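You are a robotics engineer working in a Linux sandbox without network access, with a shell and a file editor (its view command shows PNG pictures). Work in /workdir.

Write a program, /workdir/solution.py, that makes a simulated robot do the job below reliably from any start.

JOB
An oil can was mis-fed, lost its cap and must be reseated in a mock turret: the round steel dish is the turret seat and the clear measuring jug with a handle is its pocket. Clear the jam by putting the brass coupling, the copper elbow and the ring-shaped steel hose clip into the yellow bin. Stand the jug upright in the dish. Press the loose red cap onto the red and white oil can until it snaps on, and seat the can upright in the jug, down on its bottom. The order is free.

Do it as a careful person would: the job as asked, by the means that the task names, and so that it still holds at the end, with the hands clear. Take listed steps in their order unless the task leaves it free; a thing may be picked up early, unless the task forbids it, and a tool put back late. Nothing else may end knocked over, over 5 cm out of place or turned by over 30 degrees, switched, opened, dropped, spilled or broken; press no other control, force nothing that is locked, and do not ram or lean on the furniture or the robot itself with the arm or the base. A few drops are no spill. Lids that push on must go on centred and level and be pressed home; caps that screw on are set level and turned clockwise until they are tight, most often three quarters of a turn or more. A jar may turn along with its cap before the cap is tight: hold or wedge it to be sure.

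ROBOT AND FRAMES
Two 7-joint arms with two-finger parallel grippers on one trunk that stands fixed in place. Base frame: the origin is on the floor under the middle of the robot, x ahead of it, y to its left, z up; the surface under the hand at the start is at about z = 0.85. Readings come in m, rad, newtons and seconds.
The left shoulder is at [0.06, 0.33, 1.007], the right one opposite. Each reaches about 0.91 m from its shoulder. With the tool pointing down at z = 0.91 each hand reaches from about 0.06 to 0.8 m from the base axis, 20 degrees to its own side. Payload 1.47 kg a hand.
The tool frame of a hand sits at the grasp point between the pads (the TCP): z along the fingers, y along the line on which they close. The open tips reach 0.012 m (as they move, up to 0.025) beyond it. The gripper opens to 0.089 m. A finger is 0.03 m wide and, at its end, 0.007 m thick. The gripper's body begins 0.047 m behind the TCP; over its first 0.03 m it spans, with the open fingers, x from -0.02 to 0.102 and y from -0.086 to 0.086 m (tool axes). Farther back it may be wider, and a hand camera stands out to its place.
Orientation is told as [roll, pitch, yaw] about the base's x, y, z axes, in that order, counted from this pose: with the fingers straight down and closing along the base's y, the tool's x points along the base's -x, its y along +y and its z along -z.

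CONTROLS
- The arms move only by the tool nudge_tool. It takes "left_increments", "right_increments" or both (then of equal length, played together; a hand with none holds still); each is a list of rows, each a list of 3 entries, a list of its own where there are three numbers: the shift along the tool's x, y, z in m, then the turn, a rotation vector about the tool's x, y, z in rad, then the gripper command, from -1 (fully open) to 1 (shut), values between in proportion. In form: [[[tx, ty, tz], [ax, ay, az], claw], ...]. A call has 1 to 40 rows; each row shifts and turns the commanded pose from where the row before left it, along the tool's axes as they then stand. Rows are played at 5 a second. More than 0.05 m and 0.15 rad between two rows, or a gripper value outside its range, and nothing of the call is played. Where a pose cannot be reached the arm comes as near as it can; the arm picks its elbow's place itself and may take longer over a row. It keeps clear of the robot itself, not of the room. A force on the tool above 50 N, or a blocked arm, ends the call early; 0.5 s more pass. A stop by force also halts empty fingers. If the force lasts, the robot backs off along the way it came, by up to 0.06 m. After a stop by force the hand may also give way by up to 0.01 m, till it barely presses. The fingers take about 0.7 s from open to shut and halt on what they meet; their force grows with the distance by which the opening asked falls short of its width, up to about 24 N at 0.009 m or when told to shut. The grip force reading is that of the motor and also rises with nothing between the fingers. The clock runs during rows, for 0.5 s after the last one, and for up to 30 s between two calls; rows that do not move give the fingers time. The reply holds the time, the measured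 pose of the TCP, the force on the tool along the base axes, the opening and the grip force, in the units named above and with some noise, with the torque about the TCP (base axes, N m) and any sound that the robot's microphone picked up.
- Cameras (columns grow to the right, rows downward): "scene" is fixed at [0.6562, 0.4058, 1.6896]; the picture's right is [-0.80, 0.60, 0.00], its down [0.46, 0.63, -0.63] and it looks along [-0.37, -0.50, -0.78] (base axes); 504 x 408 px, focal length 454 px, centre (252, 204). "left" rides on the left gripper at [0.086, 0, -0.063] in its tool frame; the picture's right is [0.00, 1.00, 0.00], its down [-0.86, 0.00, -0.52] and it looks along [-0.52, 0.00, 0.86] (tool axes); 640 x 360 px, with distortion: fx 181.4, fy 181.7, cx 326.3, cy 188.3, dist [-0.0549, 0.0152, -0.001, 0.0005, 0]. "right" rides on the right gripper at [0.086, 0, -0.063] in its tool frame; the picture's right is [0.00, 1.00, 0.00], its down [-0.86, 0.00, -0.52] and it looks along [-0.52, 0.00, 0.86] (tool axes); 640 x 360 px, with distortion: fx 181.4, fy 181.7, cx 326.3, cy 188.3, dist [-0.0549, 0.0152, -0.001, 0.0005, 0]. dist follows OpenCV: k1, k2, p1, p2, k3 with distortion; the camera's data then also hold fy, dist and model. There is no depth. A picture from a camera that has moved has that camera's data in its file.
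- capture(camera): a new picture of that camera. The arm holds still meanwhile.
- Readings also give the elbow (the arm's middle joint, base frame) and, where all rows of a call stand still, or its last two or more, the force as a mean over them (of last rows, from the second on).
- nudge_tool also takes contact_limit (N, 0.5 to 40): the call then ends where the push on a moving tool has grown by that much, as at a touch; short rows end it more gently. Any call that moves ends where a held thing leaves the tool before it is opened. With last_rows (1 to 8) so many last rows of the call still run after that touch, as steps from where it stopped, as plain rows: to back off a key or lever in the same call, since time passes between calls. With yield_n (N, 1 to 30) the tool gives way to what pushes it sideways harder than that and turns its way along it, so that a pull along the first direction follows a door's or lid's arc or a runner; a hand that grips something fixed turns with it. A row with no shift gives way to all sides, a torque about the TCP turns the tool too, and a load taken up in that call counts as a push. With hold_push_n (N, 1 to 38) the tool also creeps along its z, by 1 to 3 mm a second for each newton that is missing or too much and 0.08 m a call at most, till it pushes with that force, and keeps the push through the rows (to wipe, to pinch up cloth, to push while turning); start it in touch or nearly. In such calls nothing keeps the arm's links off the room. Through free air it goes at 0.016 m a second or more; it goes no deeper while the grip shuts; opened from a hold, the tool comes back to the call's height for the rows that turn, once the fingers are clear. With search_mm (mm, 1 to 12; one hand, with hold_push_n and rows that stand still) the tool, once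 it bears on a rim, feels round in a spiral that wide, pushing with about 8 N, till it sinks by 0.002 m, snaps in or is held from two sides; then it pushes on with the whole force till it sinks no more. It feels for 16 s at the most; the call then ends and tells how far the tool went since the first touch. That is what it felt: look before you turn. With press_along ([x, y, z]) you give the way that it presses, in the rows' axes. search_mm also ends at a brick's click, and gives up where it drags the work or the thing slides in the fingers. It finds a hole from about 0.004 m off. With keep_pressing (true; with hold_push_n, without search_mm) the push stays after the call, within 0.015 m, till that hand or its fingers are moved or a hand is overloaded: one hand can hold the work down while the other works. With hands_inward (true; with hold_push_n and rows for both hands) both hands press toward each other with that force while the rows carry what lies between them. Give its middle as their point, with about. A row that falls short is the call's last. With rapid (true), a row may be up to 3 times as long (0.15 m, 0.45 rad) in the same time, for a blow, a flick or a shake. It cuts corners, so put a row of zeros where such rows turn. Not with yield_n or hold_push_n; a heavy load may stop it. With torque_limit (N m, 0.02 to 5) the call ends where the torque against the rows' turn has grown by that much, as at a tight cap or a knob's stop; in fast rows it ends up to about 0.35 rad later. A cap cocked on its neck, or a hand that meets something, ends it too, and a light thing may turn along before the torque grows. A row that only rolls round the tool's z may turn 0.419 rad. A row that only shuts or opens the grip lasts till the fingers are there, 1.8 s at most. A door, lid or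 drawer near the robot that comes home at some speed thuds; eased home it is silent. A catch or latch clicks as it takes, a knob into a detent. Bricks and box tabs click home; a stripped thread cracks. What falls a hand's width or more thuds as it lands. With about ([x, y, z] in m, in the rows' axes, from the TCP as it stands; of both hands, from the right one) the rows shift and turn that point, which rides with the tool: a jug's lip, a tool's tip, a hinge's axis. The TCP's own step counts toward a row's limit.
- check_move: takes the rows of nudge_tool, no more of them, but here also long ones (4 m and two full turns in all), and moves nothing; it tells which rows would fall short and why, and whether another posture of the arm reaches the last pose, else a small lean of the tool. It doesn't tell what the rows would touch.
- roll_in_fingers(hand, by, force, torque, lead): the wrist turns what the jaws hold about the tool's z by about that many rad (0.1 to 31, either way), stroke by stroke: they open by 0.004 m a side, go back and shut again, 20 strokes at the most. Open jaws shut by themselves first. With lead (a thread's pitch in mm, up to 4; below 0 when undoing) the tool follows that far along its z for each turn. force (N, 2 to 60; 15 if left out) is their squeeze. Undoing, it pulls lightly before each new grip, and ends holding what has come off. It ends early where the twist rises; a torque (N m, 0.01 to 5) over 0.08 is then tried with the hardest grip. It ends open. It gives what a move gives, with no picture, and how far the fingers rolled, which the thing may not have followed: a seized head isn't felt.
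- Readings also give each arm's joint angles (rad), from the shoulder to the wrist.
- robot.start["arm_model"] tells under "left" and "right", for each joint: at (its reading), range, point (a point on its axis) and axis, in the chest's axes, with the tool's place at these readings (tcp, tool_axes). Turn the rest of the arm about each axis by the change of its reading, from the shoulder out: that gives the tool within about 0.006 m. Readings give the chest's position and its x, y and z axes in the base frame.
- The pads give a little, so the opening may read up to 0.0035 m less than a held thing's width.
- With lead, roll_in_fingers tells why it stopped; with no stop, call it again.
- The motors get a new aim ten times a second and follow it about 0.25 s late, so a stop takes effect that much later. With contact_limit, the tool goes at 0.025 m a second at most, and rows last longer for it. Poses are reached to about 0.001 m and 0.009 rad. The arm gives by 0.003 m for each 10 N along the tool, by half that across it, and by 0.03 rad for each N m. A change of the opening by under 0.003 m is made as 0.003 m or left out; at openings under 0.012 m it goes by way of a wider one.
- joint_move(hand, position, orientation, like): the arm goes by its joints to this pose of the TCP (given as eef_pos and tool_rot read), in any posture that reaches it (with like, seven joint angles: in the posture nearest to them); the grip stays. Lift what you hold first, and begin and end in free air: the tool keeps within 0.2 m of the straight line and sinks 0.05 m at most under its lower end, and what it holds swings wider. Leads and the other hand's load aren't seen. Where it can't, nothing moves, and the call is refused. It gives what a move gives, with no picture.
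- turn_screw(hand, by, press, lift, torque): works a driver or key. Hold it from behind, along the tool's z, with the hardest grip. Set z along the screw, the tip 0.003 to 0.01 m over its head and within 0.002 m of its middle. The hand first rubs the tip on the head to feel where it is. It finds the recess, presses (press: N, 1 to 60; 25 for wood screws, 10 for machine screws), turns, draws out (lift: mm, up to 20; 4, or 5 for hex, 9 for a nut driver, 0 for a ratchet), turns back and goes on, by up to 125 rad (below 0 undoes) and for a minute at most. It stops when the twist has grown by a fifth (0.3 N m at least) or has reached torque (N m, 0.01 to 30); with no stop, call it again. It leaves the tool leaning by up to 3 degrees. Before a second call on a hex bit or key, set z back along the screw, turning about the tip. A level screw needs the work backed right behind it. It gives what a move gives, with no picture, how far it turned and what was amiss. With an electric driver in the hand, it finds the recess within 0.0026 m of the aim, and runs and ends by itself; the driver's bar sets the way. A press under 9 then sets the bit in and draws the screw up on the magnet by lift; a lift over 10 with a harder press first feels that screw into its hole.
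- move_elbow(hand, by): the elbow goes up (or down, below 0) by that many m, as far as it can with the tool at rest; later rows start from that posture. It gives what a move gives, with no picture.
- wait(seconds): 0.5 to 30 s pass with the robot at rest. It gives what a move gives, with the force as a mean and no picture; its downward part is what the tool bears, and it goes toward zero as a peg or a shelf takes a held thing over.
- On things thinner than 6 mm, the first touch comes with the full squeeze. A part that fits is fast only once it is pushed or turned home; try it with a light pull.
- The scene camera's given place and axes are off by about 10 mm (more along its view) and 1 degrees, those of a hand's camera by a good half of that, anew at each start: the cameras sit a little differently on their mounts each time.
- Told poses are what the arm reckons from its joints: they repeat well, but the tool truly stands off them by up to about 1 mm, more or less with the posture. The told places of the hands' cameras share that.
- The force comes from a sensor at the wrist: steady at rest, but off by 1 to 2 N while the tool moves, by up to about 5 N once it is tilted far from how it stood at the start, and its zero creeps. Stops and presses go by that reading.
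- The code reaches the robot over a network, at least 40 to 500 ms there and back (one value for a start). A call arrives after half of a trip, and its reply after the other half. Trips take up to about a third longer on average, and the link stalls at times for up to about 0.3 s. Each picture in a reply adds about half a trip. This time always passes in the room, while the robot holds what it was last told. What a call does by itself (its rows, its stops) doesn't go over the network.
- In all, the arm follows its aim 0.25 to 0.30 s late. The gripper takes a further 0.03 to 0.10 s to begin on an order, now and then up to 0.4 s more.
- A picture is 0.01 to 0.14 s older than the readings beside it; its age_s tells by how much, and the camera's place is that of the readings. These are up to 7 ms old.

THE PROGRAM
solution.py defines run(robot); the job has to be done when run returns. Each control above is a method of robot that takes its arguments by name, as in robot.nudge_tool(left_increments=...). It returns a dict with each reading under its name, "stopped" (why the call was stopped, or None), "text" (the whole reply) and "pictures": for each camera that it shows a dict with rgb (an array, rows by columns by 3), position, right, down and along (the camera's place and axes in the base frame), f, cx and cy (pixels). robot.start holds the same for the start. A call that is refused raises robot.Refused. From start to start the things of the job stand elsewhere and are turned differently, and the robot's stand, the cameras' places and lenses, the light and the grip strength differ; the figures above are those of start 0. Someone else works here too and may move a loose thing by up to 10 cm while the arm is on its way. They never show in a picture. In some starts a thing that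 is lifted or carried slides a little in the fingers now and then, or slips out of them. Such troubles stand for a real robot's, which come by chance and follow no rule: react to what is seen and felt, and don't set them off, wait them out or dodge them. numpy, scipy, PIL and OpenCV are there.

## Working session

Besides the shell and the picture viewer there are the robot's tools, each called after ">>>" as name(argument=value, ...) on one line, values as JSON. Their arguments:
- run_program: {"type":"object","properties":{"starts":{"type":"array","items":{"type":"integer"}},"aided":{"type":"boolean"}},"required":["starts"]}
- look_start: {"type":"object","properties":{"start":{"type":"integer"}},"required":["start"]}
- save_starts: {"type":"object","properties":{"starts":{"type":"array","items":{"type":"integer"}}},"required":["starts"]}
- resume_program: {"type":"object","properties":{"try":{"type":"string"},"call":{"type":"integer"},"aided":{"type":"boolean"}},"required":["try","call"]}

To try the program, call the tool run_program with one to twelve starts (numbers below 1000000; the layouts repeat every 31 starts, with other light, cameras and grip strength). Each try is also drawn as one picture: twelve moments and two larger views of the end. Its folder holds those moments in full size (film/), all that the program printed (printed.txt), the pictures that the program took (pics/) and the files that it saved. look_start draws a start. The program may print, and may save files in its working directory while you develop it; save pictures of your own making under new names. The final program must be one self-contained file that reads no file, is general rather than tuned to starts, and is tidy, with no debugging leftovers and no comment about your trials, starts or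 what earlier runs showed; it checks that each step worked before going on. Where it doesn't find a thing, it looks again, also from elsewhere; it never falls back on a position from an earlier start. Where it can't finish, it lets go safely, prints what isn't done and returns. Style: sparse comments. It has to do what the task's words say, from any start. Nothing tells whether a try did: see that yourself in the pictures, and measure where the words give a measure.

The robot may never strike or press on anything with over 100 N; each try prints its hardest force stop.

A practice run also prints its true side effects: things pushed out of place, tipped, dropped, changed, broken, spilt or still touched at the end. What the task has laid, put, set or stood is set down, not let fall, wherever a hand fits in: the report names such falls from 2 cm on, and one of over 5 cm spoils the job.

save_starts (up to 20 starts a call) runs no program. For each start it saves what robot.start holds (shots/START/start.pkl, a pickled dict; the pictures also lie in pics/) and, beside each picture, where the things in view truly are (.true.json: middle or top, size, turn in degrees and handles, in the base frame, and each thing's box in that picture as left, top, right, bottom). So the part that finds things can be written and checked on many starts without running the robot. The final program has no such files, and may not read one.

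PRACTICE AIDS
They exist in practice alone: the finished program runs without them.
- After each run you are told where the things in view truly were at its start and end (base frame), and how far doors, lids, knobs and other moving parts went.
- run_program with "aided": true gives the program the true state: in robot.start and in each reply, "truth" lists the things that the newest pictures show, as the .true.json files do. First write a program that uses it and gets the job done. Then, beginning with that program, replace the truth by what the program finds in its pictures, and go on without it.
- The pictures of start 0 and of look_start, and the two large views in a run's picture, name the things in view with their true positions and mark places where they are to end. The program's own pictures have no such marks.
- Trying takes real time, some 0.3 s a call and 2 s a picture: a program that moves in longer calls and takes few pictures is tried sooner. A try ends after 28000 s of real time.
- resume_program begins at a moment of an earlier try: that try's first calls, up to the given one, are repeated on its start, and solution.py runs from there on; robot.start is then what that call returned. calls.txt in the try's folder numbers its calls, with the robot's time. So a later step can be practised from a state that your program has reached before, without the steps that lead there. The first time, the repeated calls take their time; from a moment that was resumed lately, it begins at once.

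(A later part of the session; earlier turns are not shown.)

```bash
cd /workdir/dev; ls -la; wc -l p_*.py; cat mk.sh; cat p_head.py p_arm.py
```

```text
total 18368
drwxr-xr-x 2 agent agent    4096 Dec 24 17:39 .
drwxr-xr-x 7 agent agent    4096 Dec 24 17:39 ..
-rw-r--r-- 1 agent agent 1036661 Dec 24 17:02 a.png
-rw-r--r-- 1 agent agent  415953 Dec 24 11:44 b.png
-rw-r--r-- 1 agent agent    2202 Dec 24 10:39 base.py
-rw-r--r-- 1 agent agent 1049463 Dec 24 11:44 c.png
-rw-r--r-- 1 agent agent    1859 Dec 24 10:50 cal0.py
-rw-r--r-- 1 agent agent    2522 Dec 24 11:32 cal1.py
-rw-r--r-- 1 agent agent    1955 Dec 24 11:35 cals.pkl
-rw-r--r-- 1 agent agent    1164 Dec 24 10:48 cam.py
-rw-r--r-- 1 agent agent    2390 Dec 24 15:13 chk.py
-rw-r--r-- 1 agent agent     701 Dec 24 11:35 col.py
-rw-r--r-- 1 agent agent    1323 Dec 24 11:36 col2.py
-rw-r--r-- 1 agent agent     176 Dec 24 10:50 corr5.npy
-rw-r--r-- 1 agent agent     814 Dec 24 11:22 creep.py
-rw-r--r-- 1 agent agent    1071 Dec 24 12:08 data.py
-rw-r--r-- 1 agent agent     952 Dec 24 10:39 e1.py
-rw-r--r-- 1 agent agent    2735 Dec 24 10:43 e2.py
-rw-r--r-- 1 agent agent     157 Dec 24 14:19 edit.py
-rw-r--r-- 1 agent agent    2891 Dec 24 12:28 f1.py
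-rw-r--r-- 1 agent agent     644 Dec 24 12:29 f2.py
-rw-r--r-- 1 agent agent     811 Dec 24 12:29 f3.py
-rw-r--r-- 1 agent agent    1047 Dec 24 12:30 f4.py
-rw-r--r-- 1 agent agent     821 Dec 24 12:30 f5.py
-rw-r--r-- 1 agent agent 5227520 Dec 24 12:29 feat0.pkl
-rw-r--r-- 1 agent agent 4827785 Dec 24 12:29 feat1.pkl
-rw-r--r-- 1 agent agent     922 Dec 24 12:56 g1.py
-rw-r--r-- 1 agent agent    1973 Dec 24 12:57 g2.py
-rw-r--r-- 1 agent agent    1228 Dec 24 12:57 g3.py
-rw-r--r-- 1 agent agent   18728 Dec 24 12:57 lay.pkl
-rw-r--r-- 1 agent agent     790 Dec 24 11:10 lay.py
-rw-r--r-- 1 agent agent  534071 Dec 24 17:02 lie.pkl
-rw-r--r-- 1 agent agent    1744 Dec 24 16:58 lie.py
-rw-r--r-- 1 agent agent     716 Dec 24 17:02 lie2.py
-rw-r--r-- 1 agent agent     869 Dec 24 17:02 lie3.py
-rw-r--r-- 1 agent agent     668 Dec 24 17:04 lie4.py
-rw-r--r-- 1 agent agent    1266 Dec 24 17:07 lie5.py
-rw-r--r-- 1 agent agent   24072 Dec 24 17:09 lie5.txt
-rw-r--r-- 1 agent agent     654 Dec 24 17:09 lie6.py
-rw-r--r-- 1 agent agent 1930709 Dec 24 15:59 m1.png
-rw-r--r-- 1 agent agent 2620513 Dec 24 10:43 m2.png
-rw-r--r-- 1 agent agent     147 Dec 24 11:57 mk.sh
-rw-r--r-- 1 agent agent     327 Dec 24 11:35 mkcal.py
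-rw-r--r-- 1 agent agent     622 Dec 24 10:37 mont.py
-rw-r--r-- 1 agent agent     501 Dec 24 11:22 moved.py
-rw-r--r-- 1 agent agent     454 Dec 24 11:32 noise.py
-rw-r--r-- 1 agent agent     293 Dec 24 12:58 o1.txt
-rw-r--r-- 1 agent agent      81 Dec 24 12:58 o2.txt
-rw-r--r-- 1 agent agent     909 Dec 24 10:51 orth.py
-rw-r--r-- 1 agent agent    3270 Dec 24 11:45 p_aid.py
-rw-r--r-- 1 agent agent   12000 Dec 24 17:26 p_arm.py
-rw-r--r-- 1 agent agent   10062 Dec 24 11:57 p_arm_v1.py
-rw-r--r-- 1 agent agent   10962 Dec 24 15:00 p_arm_v4.py
-rw-r--r-- 1 agent agent   11513 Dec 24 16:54 p_arm_v5a.py
-rw-r--r-- 1 agent agent    2416 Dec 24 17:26 p_head.py
-rw-r--r-- 1 agent agent   27158 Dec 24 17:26 p_job.py
-rw-r--r-- 1 agent agent   13640 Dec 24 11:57 p_job_v1.py
-rw-r--r-- 1 agent agent   21685 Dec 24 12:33 p_job_v2.py
-rw-r--r-- 1 agent agent   23086 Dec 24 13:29 p_job_v3.py
-rw-r--r-- 1 agent agent   23911 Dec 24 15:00 p_job_v4.py
-rw-r--r-- 1 agent agent   27238 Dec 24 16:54 p_job_v5a.py
-rw-r--r-- 1 agent agent    7857 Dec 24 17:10 p_scene.py
-rw-r--r-- 1 agent agent    5574 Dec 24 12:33 p_scene_v2.py
-rw-r--r-- 1 agent agent    5884 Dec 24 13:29 p_scene_v3.py
-rw-r--r-- 1 agent agent    7273 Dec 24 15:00 p_scene_v4.py
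-rw-r--r-- 1 agent agent    7460 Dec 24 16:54 p_scene_v5a.py
-rw-r--r-- 1 agent agent   16274 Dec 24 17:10 p_see.py
-rw-r--r-- 1 agent agent   10450 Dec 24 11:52 p_see_v1.py
-rw-r--r-- 1 agent agent   14393 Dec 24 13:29 p_see_v3.py
-rw-r--r-- 1 agent agent   15209 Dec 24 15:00 p_see_v4.py
-rw-r--r-- 1 agent agent   15332 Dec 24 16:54 p_see_v5a.py
-rw-r--r-- 1 agent agent     247 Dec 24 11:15 p_tail_aid.py
-rw-r--r-- 1 agent agent    2214 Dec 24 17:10 p_tail_cap.py
-rw-r--r-- 1 agent agent    4255 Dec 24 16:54 p_tail_dev.py
-rw-r--r-- 1 agent agent    2950 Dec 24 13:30 p_tail_edge.py
-rw-r--r-- 1 agent agent    2859 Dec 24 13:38 p_tail_edge2.py
-rw-r--r-- 1 agent agent    2184 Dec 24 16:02 p_tail_edge3.py
-rw-r--r-- 1 agent agent    2406 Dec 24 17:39 p_tail_lie.py
-rw-r--r-- 1 agent agent     195 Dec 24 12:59 p_tail_pinch.py
-rw-r--r-- 1 agent agent     593 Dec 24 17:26 p_tail_x.py
-rw-r--r-- 1 agent agent    1033 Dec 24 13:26 s1.py
-rw-r--r-- 1 agent agent     733 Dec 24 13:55 s10.py
-rw-r--r-- 1 agent agent     891 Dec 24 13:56 s11.py
-rw-r--r-- 1 agent agent     971 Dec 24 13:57 s12.py
-rw-r--r-- 1 agent agent     905 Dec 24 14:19 s13.py
-rw-r--r-- 1 agent agent     777 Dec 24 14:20 s14.py
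-rw-r--r-- 1 agent agent   20245 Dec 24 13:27 s2.pkl
-rw-r--r-- 1 agent agent    1343 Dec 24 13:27 s2.py
-rw-r--r-- 1 agent agent    1284 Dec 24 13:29 s3.py
-rw-r--r-- 1 agent agent     823 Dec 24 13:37 s4.py
-rw-r--r-- 1 agent agent    1671 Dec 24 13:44 s5.py
-rw-r--r-- 1 agent agent  304733 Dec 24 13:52 s6.pkl
-rw-r--r-- 1 agent agent    3801 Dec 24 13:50 s6.py
-rw-r--r-- 1 agent agent    1029 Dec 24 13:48 s7.py
-rw-r--r-- 1 agent agent     463 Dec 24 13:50 s8.py
-rw-r--r-- 1 agent agent    1245 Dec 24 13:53 s9.py
-rw-r--r-- 1 agent agent     462 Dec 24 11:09 show.py
-rw-r--r-- 1 agent agent     710 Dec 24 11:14 simgap.py
-rw-r--r-- 1 agent agent    1176 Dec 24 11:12 simplan.py
-rw-r--r-- 1 agent agent   56371 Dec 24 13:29 solution_v3.py
-rw-r--r-- 1 agent agent   59643 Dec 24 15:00 solution_v4.py
-rw-r--r-- 1 agent agent     716 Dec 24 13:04 summ.py
-rw-r--r-- 1 agent agent     333 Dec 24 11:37 t1.py
-rw-r--r-- 1 agent agent     997 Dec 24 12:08 t10.py
-rw-r--r-- 1 agent agent     510 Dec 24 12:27 t11.py
-rw-r--r-- 1 agent agent    1270 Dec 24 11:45 t2.py
-rw-r--r-- 1 agent agent    1692 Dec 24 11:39 t3.py
-rw-r--r-- 1 agent agent    1358 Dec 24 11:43 t4.py
-rw-r--r-- 1 agent agent     605 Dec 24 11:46 t5.py
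-rw-r--r-- 1 agent agent     564 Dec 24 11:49 t6.py
-rw-r--r-- 1 agent agent     762 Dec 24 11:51 t7.py
-rw-r--r-- 1 agent agent     582 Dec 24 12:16 t8.py
-rw-r--r-- 1 agent agent    1135 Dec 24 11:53 t9.py
-rw-r--r-- 1 agent agent     719 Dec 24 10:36 tab.py
-rw-r--r-- 1 agent agent     916 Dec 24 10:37 tab2.py
-rw-r--r-- 1 agent agent     671 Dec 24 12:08 x_tol.py
    67 p_aid.py
   255 p_arm.py
   221 p_arm_v1.py
   237 p_arm_v4.py
   247 p_arm_v5a.py
    75 p_head.py
   570 p_job.py
   266 p_job_v1.py
   482 p_job_v2.py
   498 p_job_v3.py
   512 p_job_v4.py
   573 p_job_v5a.py
   154 p_scene.py
   113 p_scene_v2.py
   125 p_scene_v3.py
   145 p_scene_v4.py
   148 p_scene_v5a.py
   284 p_see.py
   172 p_see_v1.py
   251 p_see_v3.py
   263 p_see_v4.py
   265 p_see_v5a.py
    11 p_tail_aid.py
    50 p_tail_cap.py
    78 p_tail_dev.py
    75 p_tail_edge.py
    71 p_tail_edge2.py
    49 p_tail_edge3.py
    51 p_tail_lie.py
     7 p_tail_pinch.py
    15 p_tail_x.py
  6330 total
cd /workdir/dev
cat p_head.py p_arm.py p_see.py p_scene.py p_job.py $@ > ../solution.py
python -m py_compile ../solution.py; rm -rf ../__pycache__
"""Clear a jammed mock turret, stand the jug in the dish, cap the oil can and seat it in the jug.

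The right arm does the work and its camera does the looking. Things are found by fitting their
known shapes to the pictures; a place is (x, y, turn), a hand pose is (x, y, z, heading, pitch, roll).
"""
from contextlib import suppress
from copy import copy
from itertools import product
from types import SimpleNamespace

import cv2
import numpy as np
from scipy import fft
from scipy.ndimage import gaussian_filter, map_coordinates
from scipy.optimize import least_squares
from scipy.spatial import cKDTree
from scipy.spatial.transform import Rotation

TABLE = 0.85
DISH_FLOOR, DISH_TOP, DISH_RIM, DISH_BASE = 0.014, 0.042, 0.0745, 0.062
JUG_FLOOR, JUG_TOP, JUG_RIM, JUG_BASE = 0.004, 0.145, 0.0595, 0.0495
CAN_RADIUS, CAN_SHOULDER, CAN_TOP, CAP_HEIGHT = 0.033, 0.130, 0.162, 0.0455
BIN_LENGTH, BIN_WIDTH, BIN_TOP, BIN_FRONT, BIN_FLOOR = 0.1165, 0.074, 0.125, 0.062, 0.003
FULL_OPENING = 0.0888
UP = np.array([0, 0, 1.0, 0, 0, 0])


class Setback(Exception):
    """A step did not work and has to be tried again."""


class Slipped(Setback):
    """The hand has lost what it held."""


class Blocked(Setback):
    """The fingers met something before they were round the thing."""


def wrap(angle):
    return (angle + np.pi) % (2 * np.pi) - np.pi


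def unit(angle):
    return np.stack([np.cos(angle), np.sin(angle)], -1)


def apart(a, b):
    return np.linalg.norm(np.asarray(a)[..., :2] - np.asarray(b)[..., :2], axis=-1)


def turned(points, angle):
    c, s = np.cos(angle), np.sin(angle)
    return np.asarray(points, float) @ np.array([[c, s, 0], [-s, c, 0], [0, 0, 1]])


def placed(points, place, lift=0.0):
    return turned(points, place[2]) + [place[0], place[1], TABLE + lift]


def ring(radius, z, count=48, centre=(0, 0)):
    angles = np.linspace(0, 2 * np.pi, count, endpoint=False)
    return np.column_stack([centre + radius * unit(angles), np.full(count, z)])


def block(xs, ys, zs, step=0.01):
    axes = [np.linspace(min(a), max(a), int(np.ceil(np.ptp(a) / step)) + 1) for a in (xs, ys, zs)]
    return np.stack(np.meshgrid(*axes), -1).reshape(-1, 3)


def disc(radius, z, step=0.006):
    inside = block((-radius, radius), (-radius, radius), (z, z), step)
    inside = inside[np.hypot(inside[:, 0], inside[:, 1]) < radius]
    return np.vstack([inside, ring(radius, z, int(1500 * radius))])


# ---------------------------------------------------------------- the arm

SHOULDER = np.array([0.06, -0.33, 1.007])
CAMERA = np.array([0.086, 0, -0.063])
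FLIP = np.diag([1.0, -1.0, -1.0])


def axes_of(pose):
    """Tool axes. The heading is the side that the camera is on; a pitch above 0 raises it."""
    return (Rotation.from_euler("z", pose[3]).as_matrix() @ FLIP
            @ Rotation.from_euler("XY", [pose[5], pose[4]]).as_matrix())


def bearing(point):
    return np.arctan2(point[1] - SHOULDER[1], point[0] - SHOULDER[0])


def hand_pose(point, heading, pitch=0.0, roll=0.0):
    """The heading is unwrapped into the range of the last joint."""
    return np.array([*point, bearing(point) + wrap(heading - bearing(point)), pitch, roll])


def within_reach(pose):
    fingers = axes_of(pose)[:, 2]
    wrist = pose[:3] - 0.247 * fingers - SHOULDER
    along = wrist @ fingers
    across = np.linalg.norm(wrist - along * fingers) - 0.076
    return np.hypot(along, across) < 0.632 and np.hypot(*wrist[:2]) > 0.15


def tip_depth(opening):
    """How far the fingertips reach beyond the TCP."""
    return np.sqrt(0.055 ** 2 - (opening / 2 - 0.009) ** 2) - 0.0304


def tips_at(point, heading, pitch, opening):
    """The pose with the fingertips at a point. A leaning hand has their low corners there."""
    pose = hand_pose(np.add(point, [*0.0135 * pitch * unit(heading), 0.015 * np.sin(pitch)]), heading, pitch)
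    pose[:3] -= tip_depth(opening) * axes_of(pose)[:, 2]
    return pose


def finger_points(opening):
    tip, inner = tip_depth(opening), opening / 2
    finger = np.vstack([block((-0.015, 0.015), (inner, inner + 0.007), (tip, tip - 0.012), 0.005),
                        block((-0.016, 0.016), (inner, inner + 0.013), (tip - 0.012, tip - 0.045), 0.008)])
    return np.vstack([finger, finger * [1, -1, 1]])


def body_points(opening):
    tip, inner = tip_depth(opening), opening / 2
    links = [[x, side * (inner + 0.014 + 0.036 * t), tip - 0.045 - 0.024 * t]
             for x in (-0.012, 0, 0.012) for side in (-1, 1) for t in np.linspace(0, 1, 6)]
    return np.vstack([links,
                      block((-0.021, 0.021), (-0.055, 0.055), (-0.047, -0.08), 0.012),
                      block((-0.033, 0.033), (-0.055, 0.055), (-0.095, -0.2), 0.022),
                      block((-0.056, -0.03), (-0.02, 0.02), (-0.087, -0.122), 0.012),
                      block((0.08, 0.102), (-0.017, 0.017), (-0.072, -0.072), 0.012),
                      block((0.07, 0.11), (-0.017, 0.017), (-0.087, -0.1), 0.014),
                      block((0.04, 0.06), (0, 0), (-0.105, -0.105)),
                      ring(0.076, -0.2, 24), ring(0.11, -0.215, 36)])


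class Arm:
    def __init__(self, robot):
        self.robot, self.reply, self.heard = robot, robot.start, ""
        self.claw, self.load = -1.0, np.zeros((0, 3))
        self.aim = self.pose

    @property
    def pose(self):
        axes = Rotation.from_euler("xyz", self.reply["right_tool_rot"]).as_matrix() @ np.diag([-1, 1, -1])
        heading, roll, pitch = Rotation.from_matrix(FLIP @ axes).as_euler("ZXY")
        roughly = bearing(self.reply["right_eef_pos"]) - self.reply["right_joint angles"][6]
        return np.array([*self.reply["right_eef_pos"], roughly + wrap(-heading - roughly), pitch, roll])

    @property
    def opening(self):
        return self.reply["right_width"]

    @property
    def push(self):
        return self.reply["right_force"][2]

    @property
    def points(self):
        """The hand and its load, in the tool frame."""
        opening = max(self.opening, FULL_OPENING * (1 - self.claw) / 2)
        return np.vstack([finger_points(opening), body_points(opening), self.load])

    def call(self, control, **arguments):
        try:
            return getattr(self.robot, control)(**arguments)
        except self.robot.Refused as refusal:
            raise Setback(f"{control} was refused: {refusal}") from refusal

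    def play(self, rows, **options):
        self.reply = self.call("nudge_tool", right_increments=rows, **options)
        self.heard += str(self.reply.get("heard", ""))
        if "left the tool" in (self.reply["stopped"] or ""):
            self.aim = self.pose
            raise Slipped("it slipped out of the fingers")
        return not self.reply["stopped"]

    def move(self, *poses, step=0.045, **options):
        """Goes through the poses in straight lines. False if the arm was stopped on the way."""
        rows, last = [], self.aim
        for pose in poses:
            turn = np.abs(pose[3:] - last[3:]).sum()
            count = int(max(np.linalg.norm(pose[:3] - last[:3]) / step, turn / min(0.145, 4 * step))) + 1
            for following in np.linspace(last, pose, count + 1)[1:]:
                axes = axes_of(last)
                rows.append([((following[:3] - last[:3]) @ axes).tolist(),
                             Rotation.from_matrix(axes.T @ axes_of(following)).as_rotvec().tolist(), self.claw])
                last = following
        self.aim = np.array(last)
        for first in range(0, len(rows), 40):
            if not self.play(rows[first:first + 40], **options):
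                self.aim = self.pose
                return False
        return True

    def go(self, *poses, step=0.045):
        """A move through free air that has to arrive."""
        arrived = self.move(*poses, step=step)
        error = self.pose - poses[-1]
        if not arrived or np.linalg.norm(error[:3]) > 0.005 or np.abs(error[3:]).max() > 0.04:
            self.aim = self.pose
            raise Setback(self.reply["stopped"] or "the arm fell short")

    def feel(self, pose, force=3.0, step=0.005):
        """A slow move that ends at a touch. True if it touched."""
        return not self.move(pose, step=step, contact_limit=force)

    def set_opening(self, opening):
        self.claw = float(np.clip(1 - 2 * opening / FULL_OPENING, -1, 1))

    def grip(self, opening):
        self.set_opening(opening)
        self.play([[[0, 0, 0], [0, 0, 0], self.claw]] * 3)

    def weigh(self):
        self.reply = self.call("wait", seconds=0.5)
        return -self.push

    def raise_elbow(self, least=TABLE + 0.3):
        if self.reply["right_elbow"][2] < least:
            self.reply = self.call("move_elbow", hand="right", by=0.15)

    def unlock(self):
        """An elbow that has gone through the straight does not bend back by itself."""
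        if self.reply["right_joint angles"][3] < 0.15:
            start = self.robot.start
            self.reply = self.call("joint_move", hand="right", position=list(start["right_eef_pos"]),
                                   orientation=list(start["right_tool_rot"]), like=list(start["right_joint angles"]))

    def park_left(self):
        position = np.array(self.reply["left_eef_pos"])
        shift = (np.array([0.3, 0.48, max(position[2], 1.25)]) - position) * [-1, 1, -1]
        count = int(np.linalg.norm(shift) / 0.045) + 1
        self.reply = self.call("nudge_tool", left_increments=[[(shift / count).tolist(), [0, 0, 0], -1]] * count)


# ---------------------------------------------------------------- keeping clear

def extruded(section, xs):
    return np.array([[x, y, z] for x in np.linspace(*xs, 14) for y, z in section])


def hexagon(xs):
    angles = np.radians(np.arange(0, 360, 20))
    radii = 0.0135 / np.cos(angles % (np.pi / 3) - np.pi / 6)
    return extruded(radii[:, None] * unit(angles) + [0, 0.0135], xs)


def pipe(xs):
    return extruded(ring(0.012, 0, 18, (0, 0.0125))[:, :2], xs)


def tops_of(name):
    """Points on the upper surface of a thing, in its own frame."""
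    length, width = BIN_LENGTH, BIN_WIDTH
    return np.vstack({
        "bin": lambda: [block((-length, length), (side * width, side * (width - 0.004)), [BIN_TOP], 0.004)
                        for side in (-1, 1)]
        + [block((-length, 0.02 - length), (-width, width), [BIN_TOP], 0.005),
           block((length - 0.004, length), (-width, width), [BIN_FRONT], 0.004)],
        "dish": lambda: [ring(DISH_BASE + t * (DISH_RIM - DISH_BASE), DISH_FLOOR + t * (DISH_TOP - DISH_FLOOR), 120)
                         for t in np.linspace(0, 1, 5)],
        "jug": lambda: [ring(JUG_RIM, JUG_TOP, 90), block((0.06, 0.102), (-0.012, 0.012), [JUG_TOP], 0.006),
                        block((-0.072, -0.06), (-0.015, 0.015), [JUG_TOP], 0.006)],
        "can": lambda: [disc(CAN_RADIUS, CAN_SHOULDER + 0.005), disc(0.017, CAN_TOP)],
        "cap": lambda: [disc(CAN_RADIUS, CAP_HEIGHT)],
        "upturned cap": lambda: [ring(CAN_RADIUS, CAP_HEIGHT)],
        "lying cap": lambda: [extruded(ring(CAN_RADIUS, 0, 48, (0, CAN_RADIUS))[:, :2], [-CAP_HEIGHT / 2, CAP_HEIGHT / 2])],
        "bottle": lambda: [disc(0.045, 0.17), disc(0.028, 0.225)],
        "beaker": lambda: [disc(0.04, 0.1)],
        "clip": lambda: [ring(0.0205, 0.012), block((0.02, 0.029), (-0.014, 0.014), [0.012], 0.004)],
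        "standing clip": lambda: [block((-0.021, 0.027), (-0.006, 0.006), [0.04], 0.004)],
        "coupling": lambda: [hexagon([-0.026, 0.026])],
        "standing coupling": lambda: [disc(0.0155, 0.052)],
        "elbow": lambda: [pipe([-0.008, 0.0365]), pipe([-0.008, 0.0365])[:, [1, 0, 2]]],
    }[name]())


class Obstacles:
    """Columns that stand on the table, given by their top points."""

    def __init__(self, tops):
        self.tops = tops
        columns = [tops - [0, 0, drop] for drop in np.arange(0, 0.24, 0.004)]
        self.tree = cKDTree(np.vstack([c[c[:, 2] > TABLE] for c in columns]))

    def gap(self, pose, points, enough):
        """Least distance from points of the tool frame, as a share of what is enough."""
        distances = self.tree.query(points @ axes_of(pose).T + pose[:3], distance_upper_bound=enough)[0]
        return min(distances.min() / enough, 1.0)

    def safe_heights(self, poses, points, ground, margin=0.02):
        """The least height of the TCP at each pose that keeps the points over everything and over the ground."""
        cell, corner = 0.005, np.array([-0.2, -1.3])
        heights = np.full((300, 440), TABLE + ground, np.float32)
        np.maximum.at(heights, tuple(((self.tops[:, :2] - corner) / cell).astype(int).T), self.tops[:, 2])
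        size = 2 * int(margin / cell) + 1
        heights = cv2.dilate(heights, cv2.getStructuringElement(cv2.MORPH_ELLIPSE, (size, size)))
        least = []
        for pose in poses:
            offsets = points @ axes_of(pose).T
            cells = ((offsets[:, :2] + pose[:2] - corner) / cell).astype(int)
            least.append((heights[tuple(cells.T)] - offsets[:, 2]).max() + 0.025)
        return np.array(least)

    def route(self, start, goal, points, ground):
        """A low path over everything: straight up, across, straight down."""
        best, best_cost = None, np.inf
        way = goal[:2] - start[:2]
        aside = np.array([-way[1], way[0]]) / (np.linalg.norm(way) + 1e-9)
        share = np.linspace(0, 1, int(max(np.linalg.norm(way) / 0.025, abs(goal[3] - start[3]) / 0.13)) + 2)
        for margin, bend in product((0.035, 0.02, 0.01), (0, -0.05, 0.05, -0.1, 0.1, -0.15, 0.15)):
            if 10 * (0.035 - margin) + abs(bend) + 2 * min(start[2], goal[2]) > best_cost:
                continue
            path = start + share[:, None] * (goal - start)
            path[:, :2] += bend * np.sin(np.pi * share)[:, None] * aside
            least = self.safe_heights(path, points, ground, margin)
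            # What only stands beside the start need not be climbed.
            least[0] = least[1]
            steps = np.abs(np.arange(len(path))[:, None] - np.arange(len(path)))
            path[:, 2] = np.maximum(path[:, 2], (least - 0.03 * np.maximum(steps - 1, 0)).max(1))
            cost = (path[:, 2].max() + path[:, 2].mean() + 10 * (0.035 - margin) + abs(bend)
                    + sum(not within_reach(pose) for pose in path))
            if cost < best_cost:
                best, best_cost = path, cost
        return [*best, goal]
```

```bash
cd /workdir/dev; cat p_job.py
```

```text
# ---------------------------------------------------------------- the job

# x, y, heading and pitch in degrees.
SURVEY = [(0.42, -0.40, 130, 0), (0.42, -0.12, 175, 0), (0.42, 0.10, 180, 0), (0.42, 0.10, 90, 0),
          (0.55, -0.10, 10, 20), (0.60, -0.36, 0, 20), (0.48, -0.36, -90, 10)]
PITCHES = np.radians([0, 12, 24, 36, 48])
HEADINGS = np.radians(np.arange(0, 360, 15))
MOVED = 0.012
TALLEST = 0.18
TRIES = 9

# Grips in a part's own frame: middle, direction of closing, width of the part, opening before, cost.
GRIPS = {
    "coupling": [((0, 0), np.pi / 2, 0.031, 0.041, 0), ((0, 0), 0, 0.052, 0.064, 0.5)],
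    "elbow": [((0.030, 0), np.pi / 2, 0.025, 0.035, 0), ((0, 0.030), 0, 0.025, 0.035, 0),
              ((0.012, 0.006), 0, 0.048, 0.061, 0.3), ((0.006, 0.012), np.pi / 2, 0.048, 0.061, 0.3)],
    "clip": [*[((0, 0), angle, 0.041, 0.056, 0) for angle in np.radians([75, 90, 105])],
             *[(0.005 * unit(angle), angle, 0.049, 0.064, 0.4) for angle in np.radians(range(-60, 61, 15))],
             *[(0.0164 * unit(angle), angle, 0.008, 0.026, 0.6) for angle in np.radians(range(60, 301, 15))]],
    "standing coupling": [((0, 0), angle, 0.029, 0.043, 0) for angle in np.radians(range(0, 180, 30))],
    "standing clip": [((0, 0), np.pi / 2, 0.012, 0.034, 0), ((0.003, 0), 0, 0.045, 0.064, 0.5)],
}


class Job:
    def __init__(self, robot):
        self.arm = Arm(robot)
        self.scene = Scene()
        self.held = self.sought = self.chosen = self.bin_view = None
        self.surveys = 0
        self.slots, self.failed = [], []

    # ---- getting about

    def choose(self, options, without, rise=0.1, room=0.025):
        """The best of (pose, opening, cost, ...): in reach, clear of things, and little turning."""
        obstacles = self.scene.obstacles(without)
        best, best_cost = None, np.inf
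        for option in sorted(options, key=lambda option: option[2]):
            pose, opening, cost = option[:3]
            twist = abs(pose[3] - bearing(pose))
            cost += abs(pose[4]) + 0.03 * abs(pose[3] - self.arm.aim[3]) + 4 * max(twist - 2.4, 0)
            cost += 0.8 * sum(apart(pose, other) < 0.015 and np.abs(pose - other)[3:].max() < 0.3 for other in self.failed)
            if cost > best_cost or twist > 2.8 or not (within_reach(pose) and within_reach(pose + rise * UP)):
                continue
            gap = obstacles.gap(pose, np.vstack([finger_points(opening), self.arm.load]), 0.008)
            cost += (8 if self.held else 3) * (1 - gap) ** 2
            gap = obstacles.gap(pose, body_points(opening), room)
            cost += 5 * (1 - gap) ** 2 + 30 * max(0.25 - gap, 0)
            if cost < best_cost:
                best, best_cost = option, cost
        if best is None:
            raise Setback("it is out of reach")
        self.chosen = best[0]
        return best

    def holds(self, name):
        return self.held is not None and self.held.name == name

    def missing(self, *names):
        return [name for name in names if name not in self.scene.places and not self.holds(name)]

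    @property
    def ground(self):
        """The height over which the hand and its load keep, wherever they go."""
        if self.missing("bin", "jug", "cap" if self.scene.capped else "can"):
            return TALLEST
        return DISH_TOP if self.holds("jug") else 0.085

    def travel(self, goal):
        start, step = self.arm.aim, 0.03 if self.held else 0.045
        if apart(goal, start) < 0.012 and np.abs(goal[3:] - start[3:]).max() < 0.15:
            return self.arm.go(goal, step=step)
        ground = max(self.ground, CAN_TOP if not self.held and apart(goal, start) > 0.12 else 0)
        route = self.scene.obstacles().route(start, goal, self.arm.points, ground)
        # The elbow sinks as the hand turns, so a long turn goes in legs.
        for leg in np.array_split(route, int(abs(goal[3] - start[3]) / 1.2) + 1):
            self.arm.raise_elbow()
            self.arm.go(*leg, step=step)

    def raised(self, pose):
        """The pose, lifted as far as it takes to stand over everything."""
        least = self.scene.obstacles().safe_heights([pose], self.arm.points, self.ground)[0]
        return pose + max(least - pose[2], 0) * UP

    def rise(self):
        goal = self.raised(self.arm.aim)
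        if goal[2] > self.arm.aim[2]:
            self.arm.move(goal, step=0.025)

    def look(self):
        """The hand and its load are masked, but not the clear jug; so is the can, whose top looks like the clip."""
        hidden = hand_outline(self.arm.pose, self.arm.opening, [] if self.holds("jug") else self.arm.load)
        if self.sought == "clip" and "can" in self.scene.places:
            hidden.append(self.scene.outline("can"))
        return View(self.arm.call("capture", camera="right")["pictures"]["right"], self.scene.mount, hidden)

    def overlook(self, name, pose):
        """A pose turned like the given one from which the camera looks almost straight down on a thing."""
        tops = self.scene.tops(name)
        top = np.array([*self.scene.places[name][:2], tops[:, 2].max()])
        slant = np.clip(pose[4], 0.2, 0.45)
        for distance in np.arange(0.11 + apart(tops, top).max(), 0.4, 0.03):
            offset = axes_of(pose) @ (CAMERA + distance * np.array([-np.sin(slant), 0, np.cos(slant)]))
            over = np.array([*(top - offset), *pose[3:]])
            if self.raised(over)[2] < over[2] + 0.03:
                break
        choices = [self.raised(pose + share * (over - pose)) for share in (1, 0.5, 0)]
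        return next(filter(within_reach, choices), choices[-1])

    def approach(self, name, plan, hover=None):
        """Goes to where a thing can be seen from, until it is where it was thought to be, and plans from there."""
        self.sought, missed = name, False
        for _ in range(5):
            pose, opening = plan()[:2]
            if not self.held:
                self.arm.set_opening(opening)
            if missed:
                pose = pose - np.copysign(0.9, pose[3] - bearing(pose)) * np.eye(6)[3]
            self.travel(self.raised(pose + hover * UP) if hover and not missed else self.overlook(name, pose))
            moved = self.scene.update(name, self.look())
            if moved is None and missed:
                break
            if moved is not None and moved < MOVED:
                return plan()
            missed = moved is None
        self.scene.doubt(name)
        del self.scene.places[name]
        raise Setback(f"the {name} is not where it was seen")

    # ---- looking round

    def survey(self):
        """Looks over the bench, from somewhere else each time."""
        self.sought = None
        self.arm.set_opening(0.02)
        shift = 0.04 * min(self.surveys, 1) * np.array([*unit(2.4 * self.surveys), 0, 0, 0, 0])
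        turn, views = -15 * (self.surveys % 3), []
        self.surveys += 1
        for x, y, heading, pitch in SURVEY:
            pose = hand_pose((x, y, TABLE + 0.3), np.radians(heading + turn), np.radians(pitch))
            with suppress(Setback):
                self.travel(pose + shift if within_reach(pose + shift) else pose)
                views.append(self.look())
        if not views:
            raise Setback("the hand could not look round")
        return views

    def calibrate(self, groups):
        """Fits the camera's mount to pictures of the cap, and reads the survey again with it."""
        mount, agreeing = fit_mount(groups)
        views = [view for group, _ in groups for view in group]
        if agreeing > 10 * len(views):
            self.scene.mount = mount
        for view in views:
            view.remount(self.scene.mount)
            view.mask()
        if agreeing <= 10 * len(views):
            raise Setback("the pictures of the cap do not agree")

    def get_bearings(self):
        self.arm.park_left()
        self.arm.raise_elbow(np.inf)
        views = self.survey()
        self.scene.take_stock(views, ["cap"])
        self.need("cap", again=False)
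        groups = [(list(views), self.scene.places["cap"])]
        self.calibrate(groups)
        self.scene.take_stock(views)
        self.need("cap", again=False)
        for count in range(4):
            base = self.scene.base("cap")
            self.travel(self.overlook("cap", hand_pose(base, bearing(base) + (-1) ** (count + 1) * np.pi / 2)))
            view = self.look()
            moved = self.scene.update("cap", view)
            if moved is None:
                raise Setback("the cap is not where it was seen")
            if moved > 0.02:
                groups.append(([], self.scene.places["cap"]))
            groups[-1][0].append(view)
            if count and moved <= 0.02:
                break
        self.calibrate(groups)
        cap = self.scene.places["cap"]
        self.scene.take_stock(views)
        self.scene.places["cap"] = cap
        # What is only in the way keeps its place, so that the red bottle is never taken for the cap.
        self.scene.wanted = [name for name in self.scene.wanted if name not in ("bottle", "beaker")]

    def need(self, *names, again=True):
        """Looks round again unless all of them are in the hand or at a known place."""
        missing = self.missing(*names)
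        if missing and not again:
            raise Setback(f"the {missing[0]} is nowhere to be seen")
        if missing:
            self.put_back()
            self.scene.take_stock(self.survey())
            self.need(*names, again=False)

    # ---- taking and letting go

    def grasp(self, name, pose, opening, widths):
        self.arm.set_opening(opening)
        self.travel(pose + max(0.06, TABLE + 0.135 - pose[2]) * UP)
        for above in (0.04, 0.0):
            touched = self.arm.feel(pose + above * UP)
            fit = self.scene.spot(name, self.look())
            if fit and apart(fit.place, self.scene.places[name]) > 2 * MOVED:
                self.scene.settle(name, fit)
                raise Setback(f"the {name} has moved")
            if self.arm.pose[2] > pose[2] + 0.004 + (0 if touched else above):
                raise Blocked("the fingers did not get all the way down")
        if touched:
            self.arm.move(self.arm.aim + 0.002 * UP)
        self.scene.handled.add(name)
        self.arm.grip(0)
        if not widths[0] < self.arm.opening < widths[1]:
            if self.arm.opening < 0.001:
                self.scene.doubt(name)
            self.arm.grip(opening)
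            raise Setback("the grip missed")
        self.take(name)

    def take(self, name):
        """Notes that the hand now holds the thing, and how."""
        pose, base, points = self.arm.pose, self.scene.base(name), self.scene.tops(name)
        place = self.scene.places.pop(name)
        if name == "jug":
            handle = block((0.08, 0.102), (-0.012, 0.012), (0.035, JUG_TOP))
            points = base + turned(np.vstack([ring(JUG_BASE, 0), ring(JUG_RIM, 0.1), ring(JUG_RIM, JUG_TOP), handle]), place[2])
        elif name == "cap":
            base = base - [0, 0, CAN_SHOULDER * self.scene.capped]
            points = np.vstack([ring(CAN_RADIUS, z) + base for z in np.linspace(0, points[:, 2].max() - base[2], 4)])
        else:
            points = points - [0, 0, 0.005]
        self.arm.load = (points - pose[:3]) @ axes_of(pose)
        self.held = SimpleNamespace(name=name, place=place, pose=pose, base=base, width=self.arm.opening)

    def check_hold(self):
        if self.arm.opening < 0.6 * self.held.width:
            raise Slipped("it slipped out of the fingers")

    def lift(self, empty, weight):
        """Lifts what was gripped a little, and tells whether the hand bears at least that weight."""
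        self.arm.go(self.arm.aim + 0.02 * UP, step=0.01)
        return self.arm.weigh() - empty > weight

    def let_go(self, place):
        self.scene.places[self.held.name] = np.array(place)
        self.held, self.arm.load = None, np.zeros((0, 3))

    def release(self, place, room=0.008):
        self.arm.grip(self.held.width + room)
        self.let_go(place)
        self.rise()

    def put_back(self):
        """Sets down what the hand holds where it came from."""
        if self.held:
            self.travel(self.held.pose + 0.05 * UP)
            self.arm.feel(self.held.pose - 0.006 * UP)
            self.release(self.held.place, 0.014)

    def plan_set_down(self, name, height, without, rise):
        """Puts the base of the held thing at that height over the middle of another."""
        centre, held, options = self.scene.base(name) + [0, 0, height], self.held, []
        for turn in HEADINGS:
            point = centre + turned(held.pose[:3] - held.base, turn)
            options.append((hand_pose(point, held.pose[3] + turn, *held.pose[4:]), held.width + 0.008, -held.pose[4], turn))
        return self.choose(options, without, rise)

    def set_down(self, pose, above, force, too_high):
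        """Lowers the held thing until it stands."""
        self.travel(pose + above * UP)
        touched = self.arm.feel(pose - 0.01 * UP, force)
        if self.arm.pose[2] > pose[2] + too_high:
            raise Setback("it met something on the way down")
        return touched

    # ---- the parts

    def plan_part(self, name):
        place, options = self.scene.places[name], []
        height = self.scene.support(name, place) + (0.0015 if name == "clip" else 0.005)
        for (middle, closing, width, opening, cost), side, pitch in product(GRIPS[self.scene.forms[name]], (-1, 1), PITCHES):
            pose = tips_at(placed([*middle, height], place), place[2] + closing + side * np.pi / 2, pitch, width)
            # Only the corner of a fingertip fits well into the clip.
            options.append((pose, opening, cost + (width < 0.01 and pitch < 0.4), width))
        return self.choose(options, [name], rise=0.16)

    def draw_in(self, name):
        """Draws a part away from the wall of the dish with the shut fingertips, to make room for a finger."""
        tops = self.scene.tops(name)
        top = np.array([*tops[:, :2].mean(0), tops[:, 2].max()])
        inward = (self.scene.places["dish"][:2] - top[:2]) / 2
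        pose = self.choose([(tips_at(top, *angles, 0), 0, 0) for angles in product(HEADINGS, PITCHES)], [name])[0]
        self.rise()
        self.arm.set_opening(0)
        self.travel(pose + 0.04 * UP)
        if self.arm.feel(pose - 0.009 * UP, 2) and self.arm.pose[2] < pose[2] + 0.008:
            pressed = self.arm.aim - 0.0015 * UP
            self.arm.move(pressed, pressed + [*inward, 0, 0, 0, 0], step=0.004, contact_limit=15)
            self.scene.places[name][:2] += inward

    def plan_slot(self):
        """A free spot on the bin's floor. The hand leans so that its camera stays over the wall."""
        place, options = self.scene.places["bin"], []
        for along, across, side, skew, pitch in product(
                (0, 0.03, 0.04, 0.05, 0.06), (0.025, 0.038), (-1, 1), np.radians([-30, -15, 0, 15, 30]), np.radians([13, 18])):
            spot = np.array([along, side * across])
            pose = hand_pose(placed([*spot, BIN_FLOOR + 0.01], place), place[2] + side * (np.pi / 2 + skew), pitch)
            pose[:3] -= tip_depth(self.held.width) * axes_of(pose)[:, 2]
            crowding = sum(height * max(1 - apart(spot, taken) / 0.06, 0) for taken, height in self.slots)
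            cost = 120 * crowding + np.interp(along, (0, 0.03, 0.05), (2.5, 0.6, 0))
            options.append((pose, self.held.width + 0.008, cost, spot))
        return self.choose(options, [], rise=0.16, room=0.014)

    def bin_has_gained(self):
        """Looks into the bin, from the same pose each time, and tells whether something new lies in it."""
        base, before = self.scene.base("bin"), self.bin_view
        self.arm.set_opening(0.02)
        self.travel(self.overlook("bin", hand_pose(base, bearing(base))))
        self.bin_view = self.look()
        moved = self.scene.update("bin", self.bin_view)
        if before is None or moved is None or moved > MOVED:
            return False
        return self.scene.new_in_bin(before, self.bin_view) > 400

    def clear(self, name):
        self.need("bin")
        lost = name in self.scene.handled and self.missing(name)
        if not ((lost or self.bin_view is None) and self.bin_has_gained()):
            self.need(name, "bin")
            self.move_to_bin(name)
        self.scene.places.pop(name, None)
        self.scene.wanted.remove(name)

    def move_to_bin(self, name):
        if not self.held:
            pose, opening, _, width = self.approach(name, lambda: self.plan_part(name))
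            try:
                self.grasp(name, pose, opening, (max(width - 0.009, 0.001), width + 0.009))
            except Blocked:
                if name in self.scene.jam:
                    self.draw_in(name)
                raise
        pose, _, _, spot = self.approach("bin", self.plan_slot, hover=0.16)
        self.slots.append((spot, tops_of(self.scene.forms[name])[:, 2].max()))
        self.set_down(pose, 0.135, 2.5, 0.03)
        self.check_hold()
        self.release([*self.arm.pose[:2], 0])
        self.travel(self.raised(pose + 0.16 * UP))
        if not self.bin_has_gained():
            raise Setback("it does not show in the bin")

    # ---- the jug

    def plan_jug_grip(self):
        place, base, options = self.scene.places["jug"], self.scene.base("jug"), []
        slope = (JUG_RIM - JUG_BASE) / JUG_TOP
        for around, side, pitch in product(np.radians([-120, -105, -90, -75, -60, 60, 75, 90, 105, 120]), (-1, 1), PITCHES):
            point = base + [*(JUG_RIM - 0.002) * unit(place[2] + around), JUG_TOP - 0.008]
            pose = hand_pose(point, place[2] + around + side * np.pi / 2, pitch, side * slope)
            options.append((pose, 0.04, 0.3 * abs(abs(around) - np.pi / 2)))
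        return self.choose(options, ["jug"])

    def jug_stands(self):
        return "jug" in self.scene.places and self.scene.in_dish(self.scene.places["jug"], 0.016)

    def stand_jug(self):
        self.need("jug", "dish")
        if self.scene.jam:
            raise Setback("the dish is not empty")
        if not self.held:
            pose, opening, _ = self.approach("jug", self.plan_jug_grip)
            if self.jug_stands():
                return
            empty = self.arm.weigh()
            self.grasp("jug", pose, opening, (-1, 0.012))
            if not self.lift(empty, 0.7):
                self.release(self.held.place, 0.034)
                raise Setback("the jug did not come along")
        pose, _, _, turn = self.approach("dish", lambda: self.plan_set_down("dish", DISH_FLOOR, ["dish"], 0.07), hover=0.065)
        if not self.set_down(pose, 0.06, 3, 0.012):
            raise Setback("the jug did not meet the dish's floor")
        self.release([*self.scene.places["dish"][:2], self.held.place[2] + turn], 0.024)
        self.approach("jug", lambda: (self.arm.aim, 0.03))
        if not self.jug_stands():
            raise Setback("the jug does not stand in the dish")

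    # ---- the can

    def plan_cap_grip(self):
        if self.scene.forms["cap"] != "cap":
            return self.plan_tipping_grip()
        goal = self.scene.base("jug" if self.scene.capped else "can") + [0, 0, CAN_TOP + 0.07]
        least = next((pitch for pitch in PITCHES if within_reach(hand_pose(goal, bearing(goal) + 0.4, pitch))), PITCHES[-1])
        options = []
        for heading, pitch in product(HEADINGS, PITCHES[PITCHES >= least]):
            height = tip_depth(2 * CAN_RADIUS) * np.cos(pitch) + 0.015 * np.sin(pitch) + 0.005
            options.append((hand_pose(self.scene.base("cap") + [0, 0, height], heading, pitch), 0.085, 2 * pitch))
        return self.choose(options, ["cap"])

    def pick_cap(self):
        pose, opening, _ = self.approach("cap", self.plan_cap_grip)
        self.grasp("cap", pose, opening, (0.058, 0.07))

    def plan_tipping_grip(self):
        """A hand that leans far can tip the cap's front down. Where that does not suit, the cap is moved first."""
        lying, options = self.scene.forms["cap"] == "lying cap", []
        middle = self.scene.base("cap") + [0, 0, CAN_RADIUS if lying else CAP_HEIGHT / 2]
        for turn, pitch in product((0, np.pi) if lying else HEADINGS, PITCHES):
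            pose = hand_pose(middle, self.scene.places["cap"][2] + turn, pitch)
            pose[:3] -= 0.01 * axes_of(pose)[:, 2]
            useless = pitch < PITCHES[-1] or (lying and turn > 0)
            options.append((pose, 0.085, 1.3 * useless + pitch * (1 - np.cos(pose[3] - bearing(middle)))))
        return self.choose(options, ["cap"])

    def tip_cap(self):
        """Sets the fallen cap down in a free place, a quarter turn further over if the grip allows."""
        form, pitch, options = self.scene.forms["cap"], self.held.pose[4], []
        backward = self.held.pose[3] - self.held.place[2] if form == "lying cap" else 0
        if pitch > PITCHES[-2:].mean():
            form, pitch = "cap" if form == "lying cap" else "lying cap", pitch - np.pi / 2
        spots = block((0.38, 0.5), (-0.4, 0.1), [TABLE + (CAN_RADIUS if form == "lying cap" else CAP_HEIGHT / 2)], 0.04)
        for spot, room in zip(spots, self.scene.obstacles().tree.query(spots)[0]):
            for skew in np.radians([-40, -20, 0, 20, 40]):
                pose = hand_pose(spot, bearing(spot) + skew + backward, pitch)
                pose[:3] -= 0.01 * axes_of(pose)[:, 2]
                options.append((pose, 0.08, 20 * max(0.13 - room, 0) + abs(skew) / 2 + apart(spot, self.held.base), spot))
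        pose, _, _, spot = self.choose(options, [])
        if not self.set_down(pose, 0.04, 2, 0.012):
            raise Setback("the cap did not meet the bench")
        self.scene.forms["cap"] = form
        self.release([*spot[:2], pose[3] - backward], 0.016)

    def take_cap_upright(self):
        for _ in range(6):
            if not self.held:
                self.pick_cap()
            if self.scene.forms["cap"] == "cap":
                return
            self.tip_cap()
        raise Setback("the cap does not come upright")

    def measure_cap(self):
        """Sees how the cap sits in the fingers."""
        held, pose = self.held, self.arm.pose
        turn = pose[3] - held.pose[3]
        base, agreeing = fit_cap(self.look(), pose[:3] + turned(held.base - held.pose[:3], turn), in_hand=True)
        if agreeing >= 10:
            held.base = held.pose[:3] + turned(base - pose[:3], -turn)

    def press_cap(self, pose):
        self.arm.heard = ""
        resting = self.arm.weigh()
        if not self.set_down(pose, 0.042, 3, 0.006):
            raise Setback("the cap did not meet the can")
        for _ in range(10):
            if "snap" in self.arm.heard or self.arm.push + resting > 30:
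                break
            self.arm.move(self.arm.aim - 0.003 * UP, step=0.0016)
        self.arm.move(self.arm.pose)
        return resting

    def cap_can(self):
        self.need("cap", "can")
        self.take_cap_upright()

        def plan():
            return self.plan_set_down("can", CAN_SHOULDER, ["can"], 0.07)
        self.approach("can", plan)
        self.measure_cap()
        pose = plan()[0]
        self.travel(pose + 0.042 * UP)
        empty = self.press_cap(pose)
        pressed = self.arm.pose
        if not self.lift(empty, 1.3):
            raise Setback("the cap did not snap on")
        self.arm.feel(pressed, 2)
        self.scene.wanted.remove("can")
        self.scene.places["cap"] = self.scene.places.pop("can")
        self.take("cap")

    def can_is_seated(self):
        self.approach("cap", lambda: (self.arm.aim, self.arm.opening))
        expected = self.scene.base("cap")
        base, _ = fit_cap(self.look(), expected)
        return self.jug_stands() and apart(base, self.scene.places["jug"]) < 0.03 and abs(base[2] - expected[2]) < 0.01

    def seat_can(self):
        self.need("cap", "jug", "dish")
        if not self.jug_stands():
            if not self.holds("jug"):
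                self.put_back()
            self.stand_jug()
        if not self.held:
            if self.can_is_seated():
                return
            self.pick_cap()
        pose = self.approach("jug", lambda: self.plan_set_down("jug", JUG_FLOOR, ["jug", "dish"], 0.17))[0]
        if not self.jug_stands():
            raise Setback("the jug is out of the dish")
        if not self.set_down(pose, 0.16, 4, 0.006):
            raise Setback("the can did not meet the jug's bottom")
        self.check_hold()
        self.release(self.scene.places["jug"], 0.01)
        if not self.can_is_seated():
            raise Setback("the can is not seated")

    # ---- the whole

    def note_slip(self):
        if self.held:
            self.let_go([*self.arm.pose[:2], self.held.place[2]])

    def attempt(self, step, *arguments, tries=TRIES):
        """Tries a step until it works: with another pose each time, and now and then with a new grip or a new survey."""
        for count in range(tries):
            self.chosen = None
            try:
                if count:
                    self.rise()
                    self.arm.unlock()
                    self.arm.aim = self.arm.pose
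                if count and (count % 2 == 0 or count % 3 == 0):
                    self.put_back()
                if count and count % 3 == 0:
                    self.scene.places.pop(self.sought, None)
                step(*arguments)
                return True
            except Setback as setback:
                print(" ".join([step.__name__, *arguments]).replace("_", " ") + f": {setback}")
                if self.chosen is not None:
                    self.failed.append(self.chosen)
                if isinstance(setback, Slipped):
                    self.note_slip()
        return False

    def stand_clear(self):
        self.rise()
        self.put_back()
        self.arm.move(self.arm.aim + max(TABLE + 0.32 - self.arm.aim[2], 0) * UP)

    def finish(self, step, *arguments, tries=TRIES):
        """Does a step, or else lets go and moves clear."""
        done = self.attempt(step, *arguments, tries=tries)
        if not done:
            self.attempt(self.stand_clear, tries=2)
        return done

    def run(self):
        self.finish(self.get_bearings, tries=3)
        for name in PARTS * 2:
            if name in self.scene.wanted:
                self.finish(self.clear, name, tries=6)
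        stands = self.finish(self.stand_jug)
        capped = self.finish(self.cap_can)
        seated = stands and capped and self.finish(self.seat_can)
        self.attempt(self.stand_clear, tries=2)
        undone = [f"the {name} is not in the bin" for name in PARTS if name in self.scene.wanted]
        undone += [lack for done, lack in ((stands, "the jug does not stand in the dish"), (capped, "the cap is not on the can"),
                                           (seated, "the can is not seated in the jug")) if not done]
        print("Not done: " + "; ".join(undone) + "." if undone else "Done.")


def run(robot):
    Job(robot).run()
```

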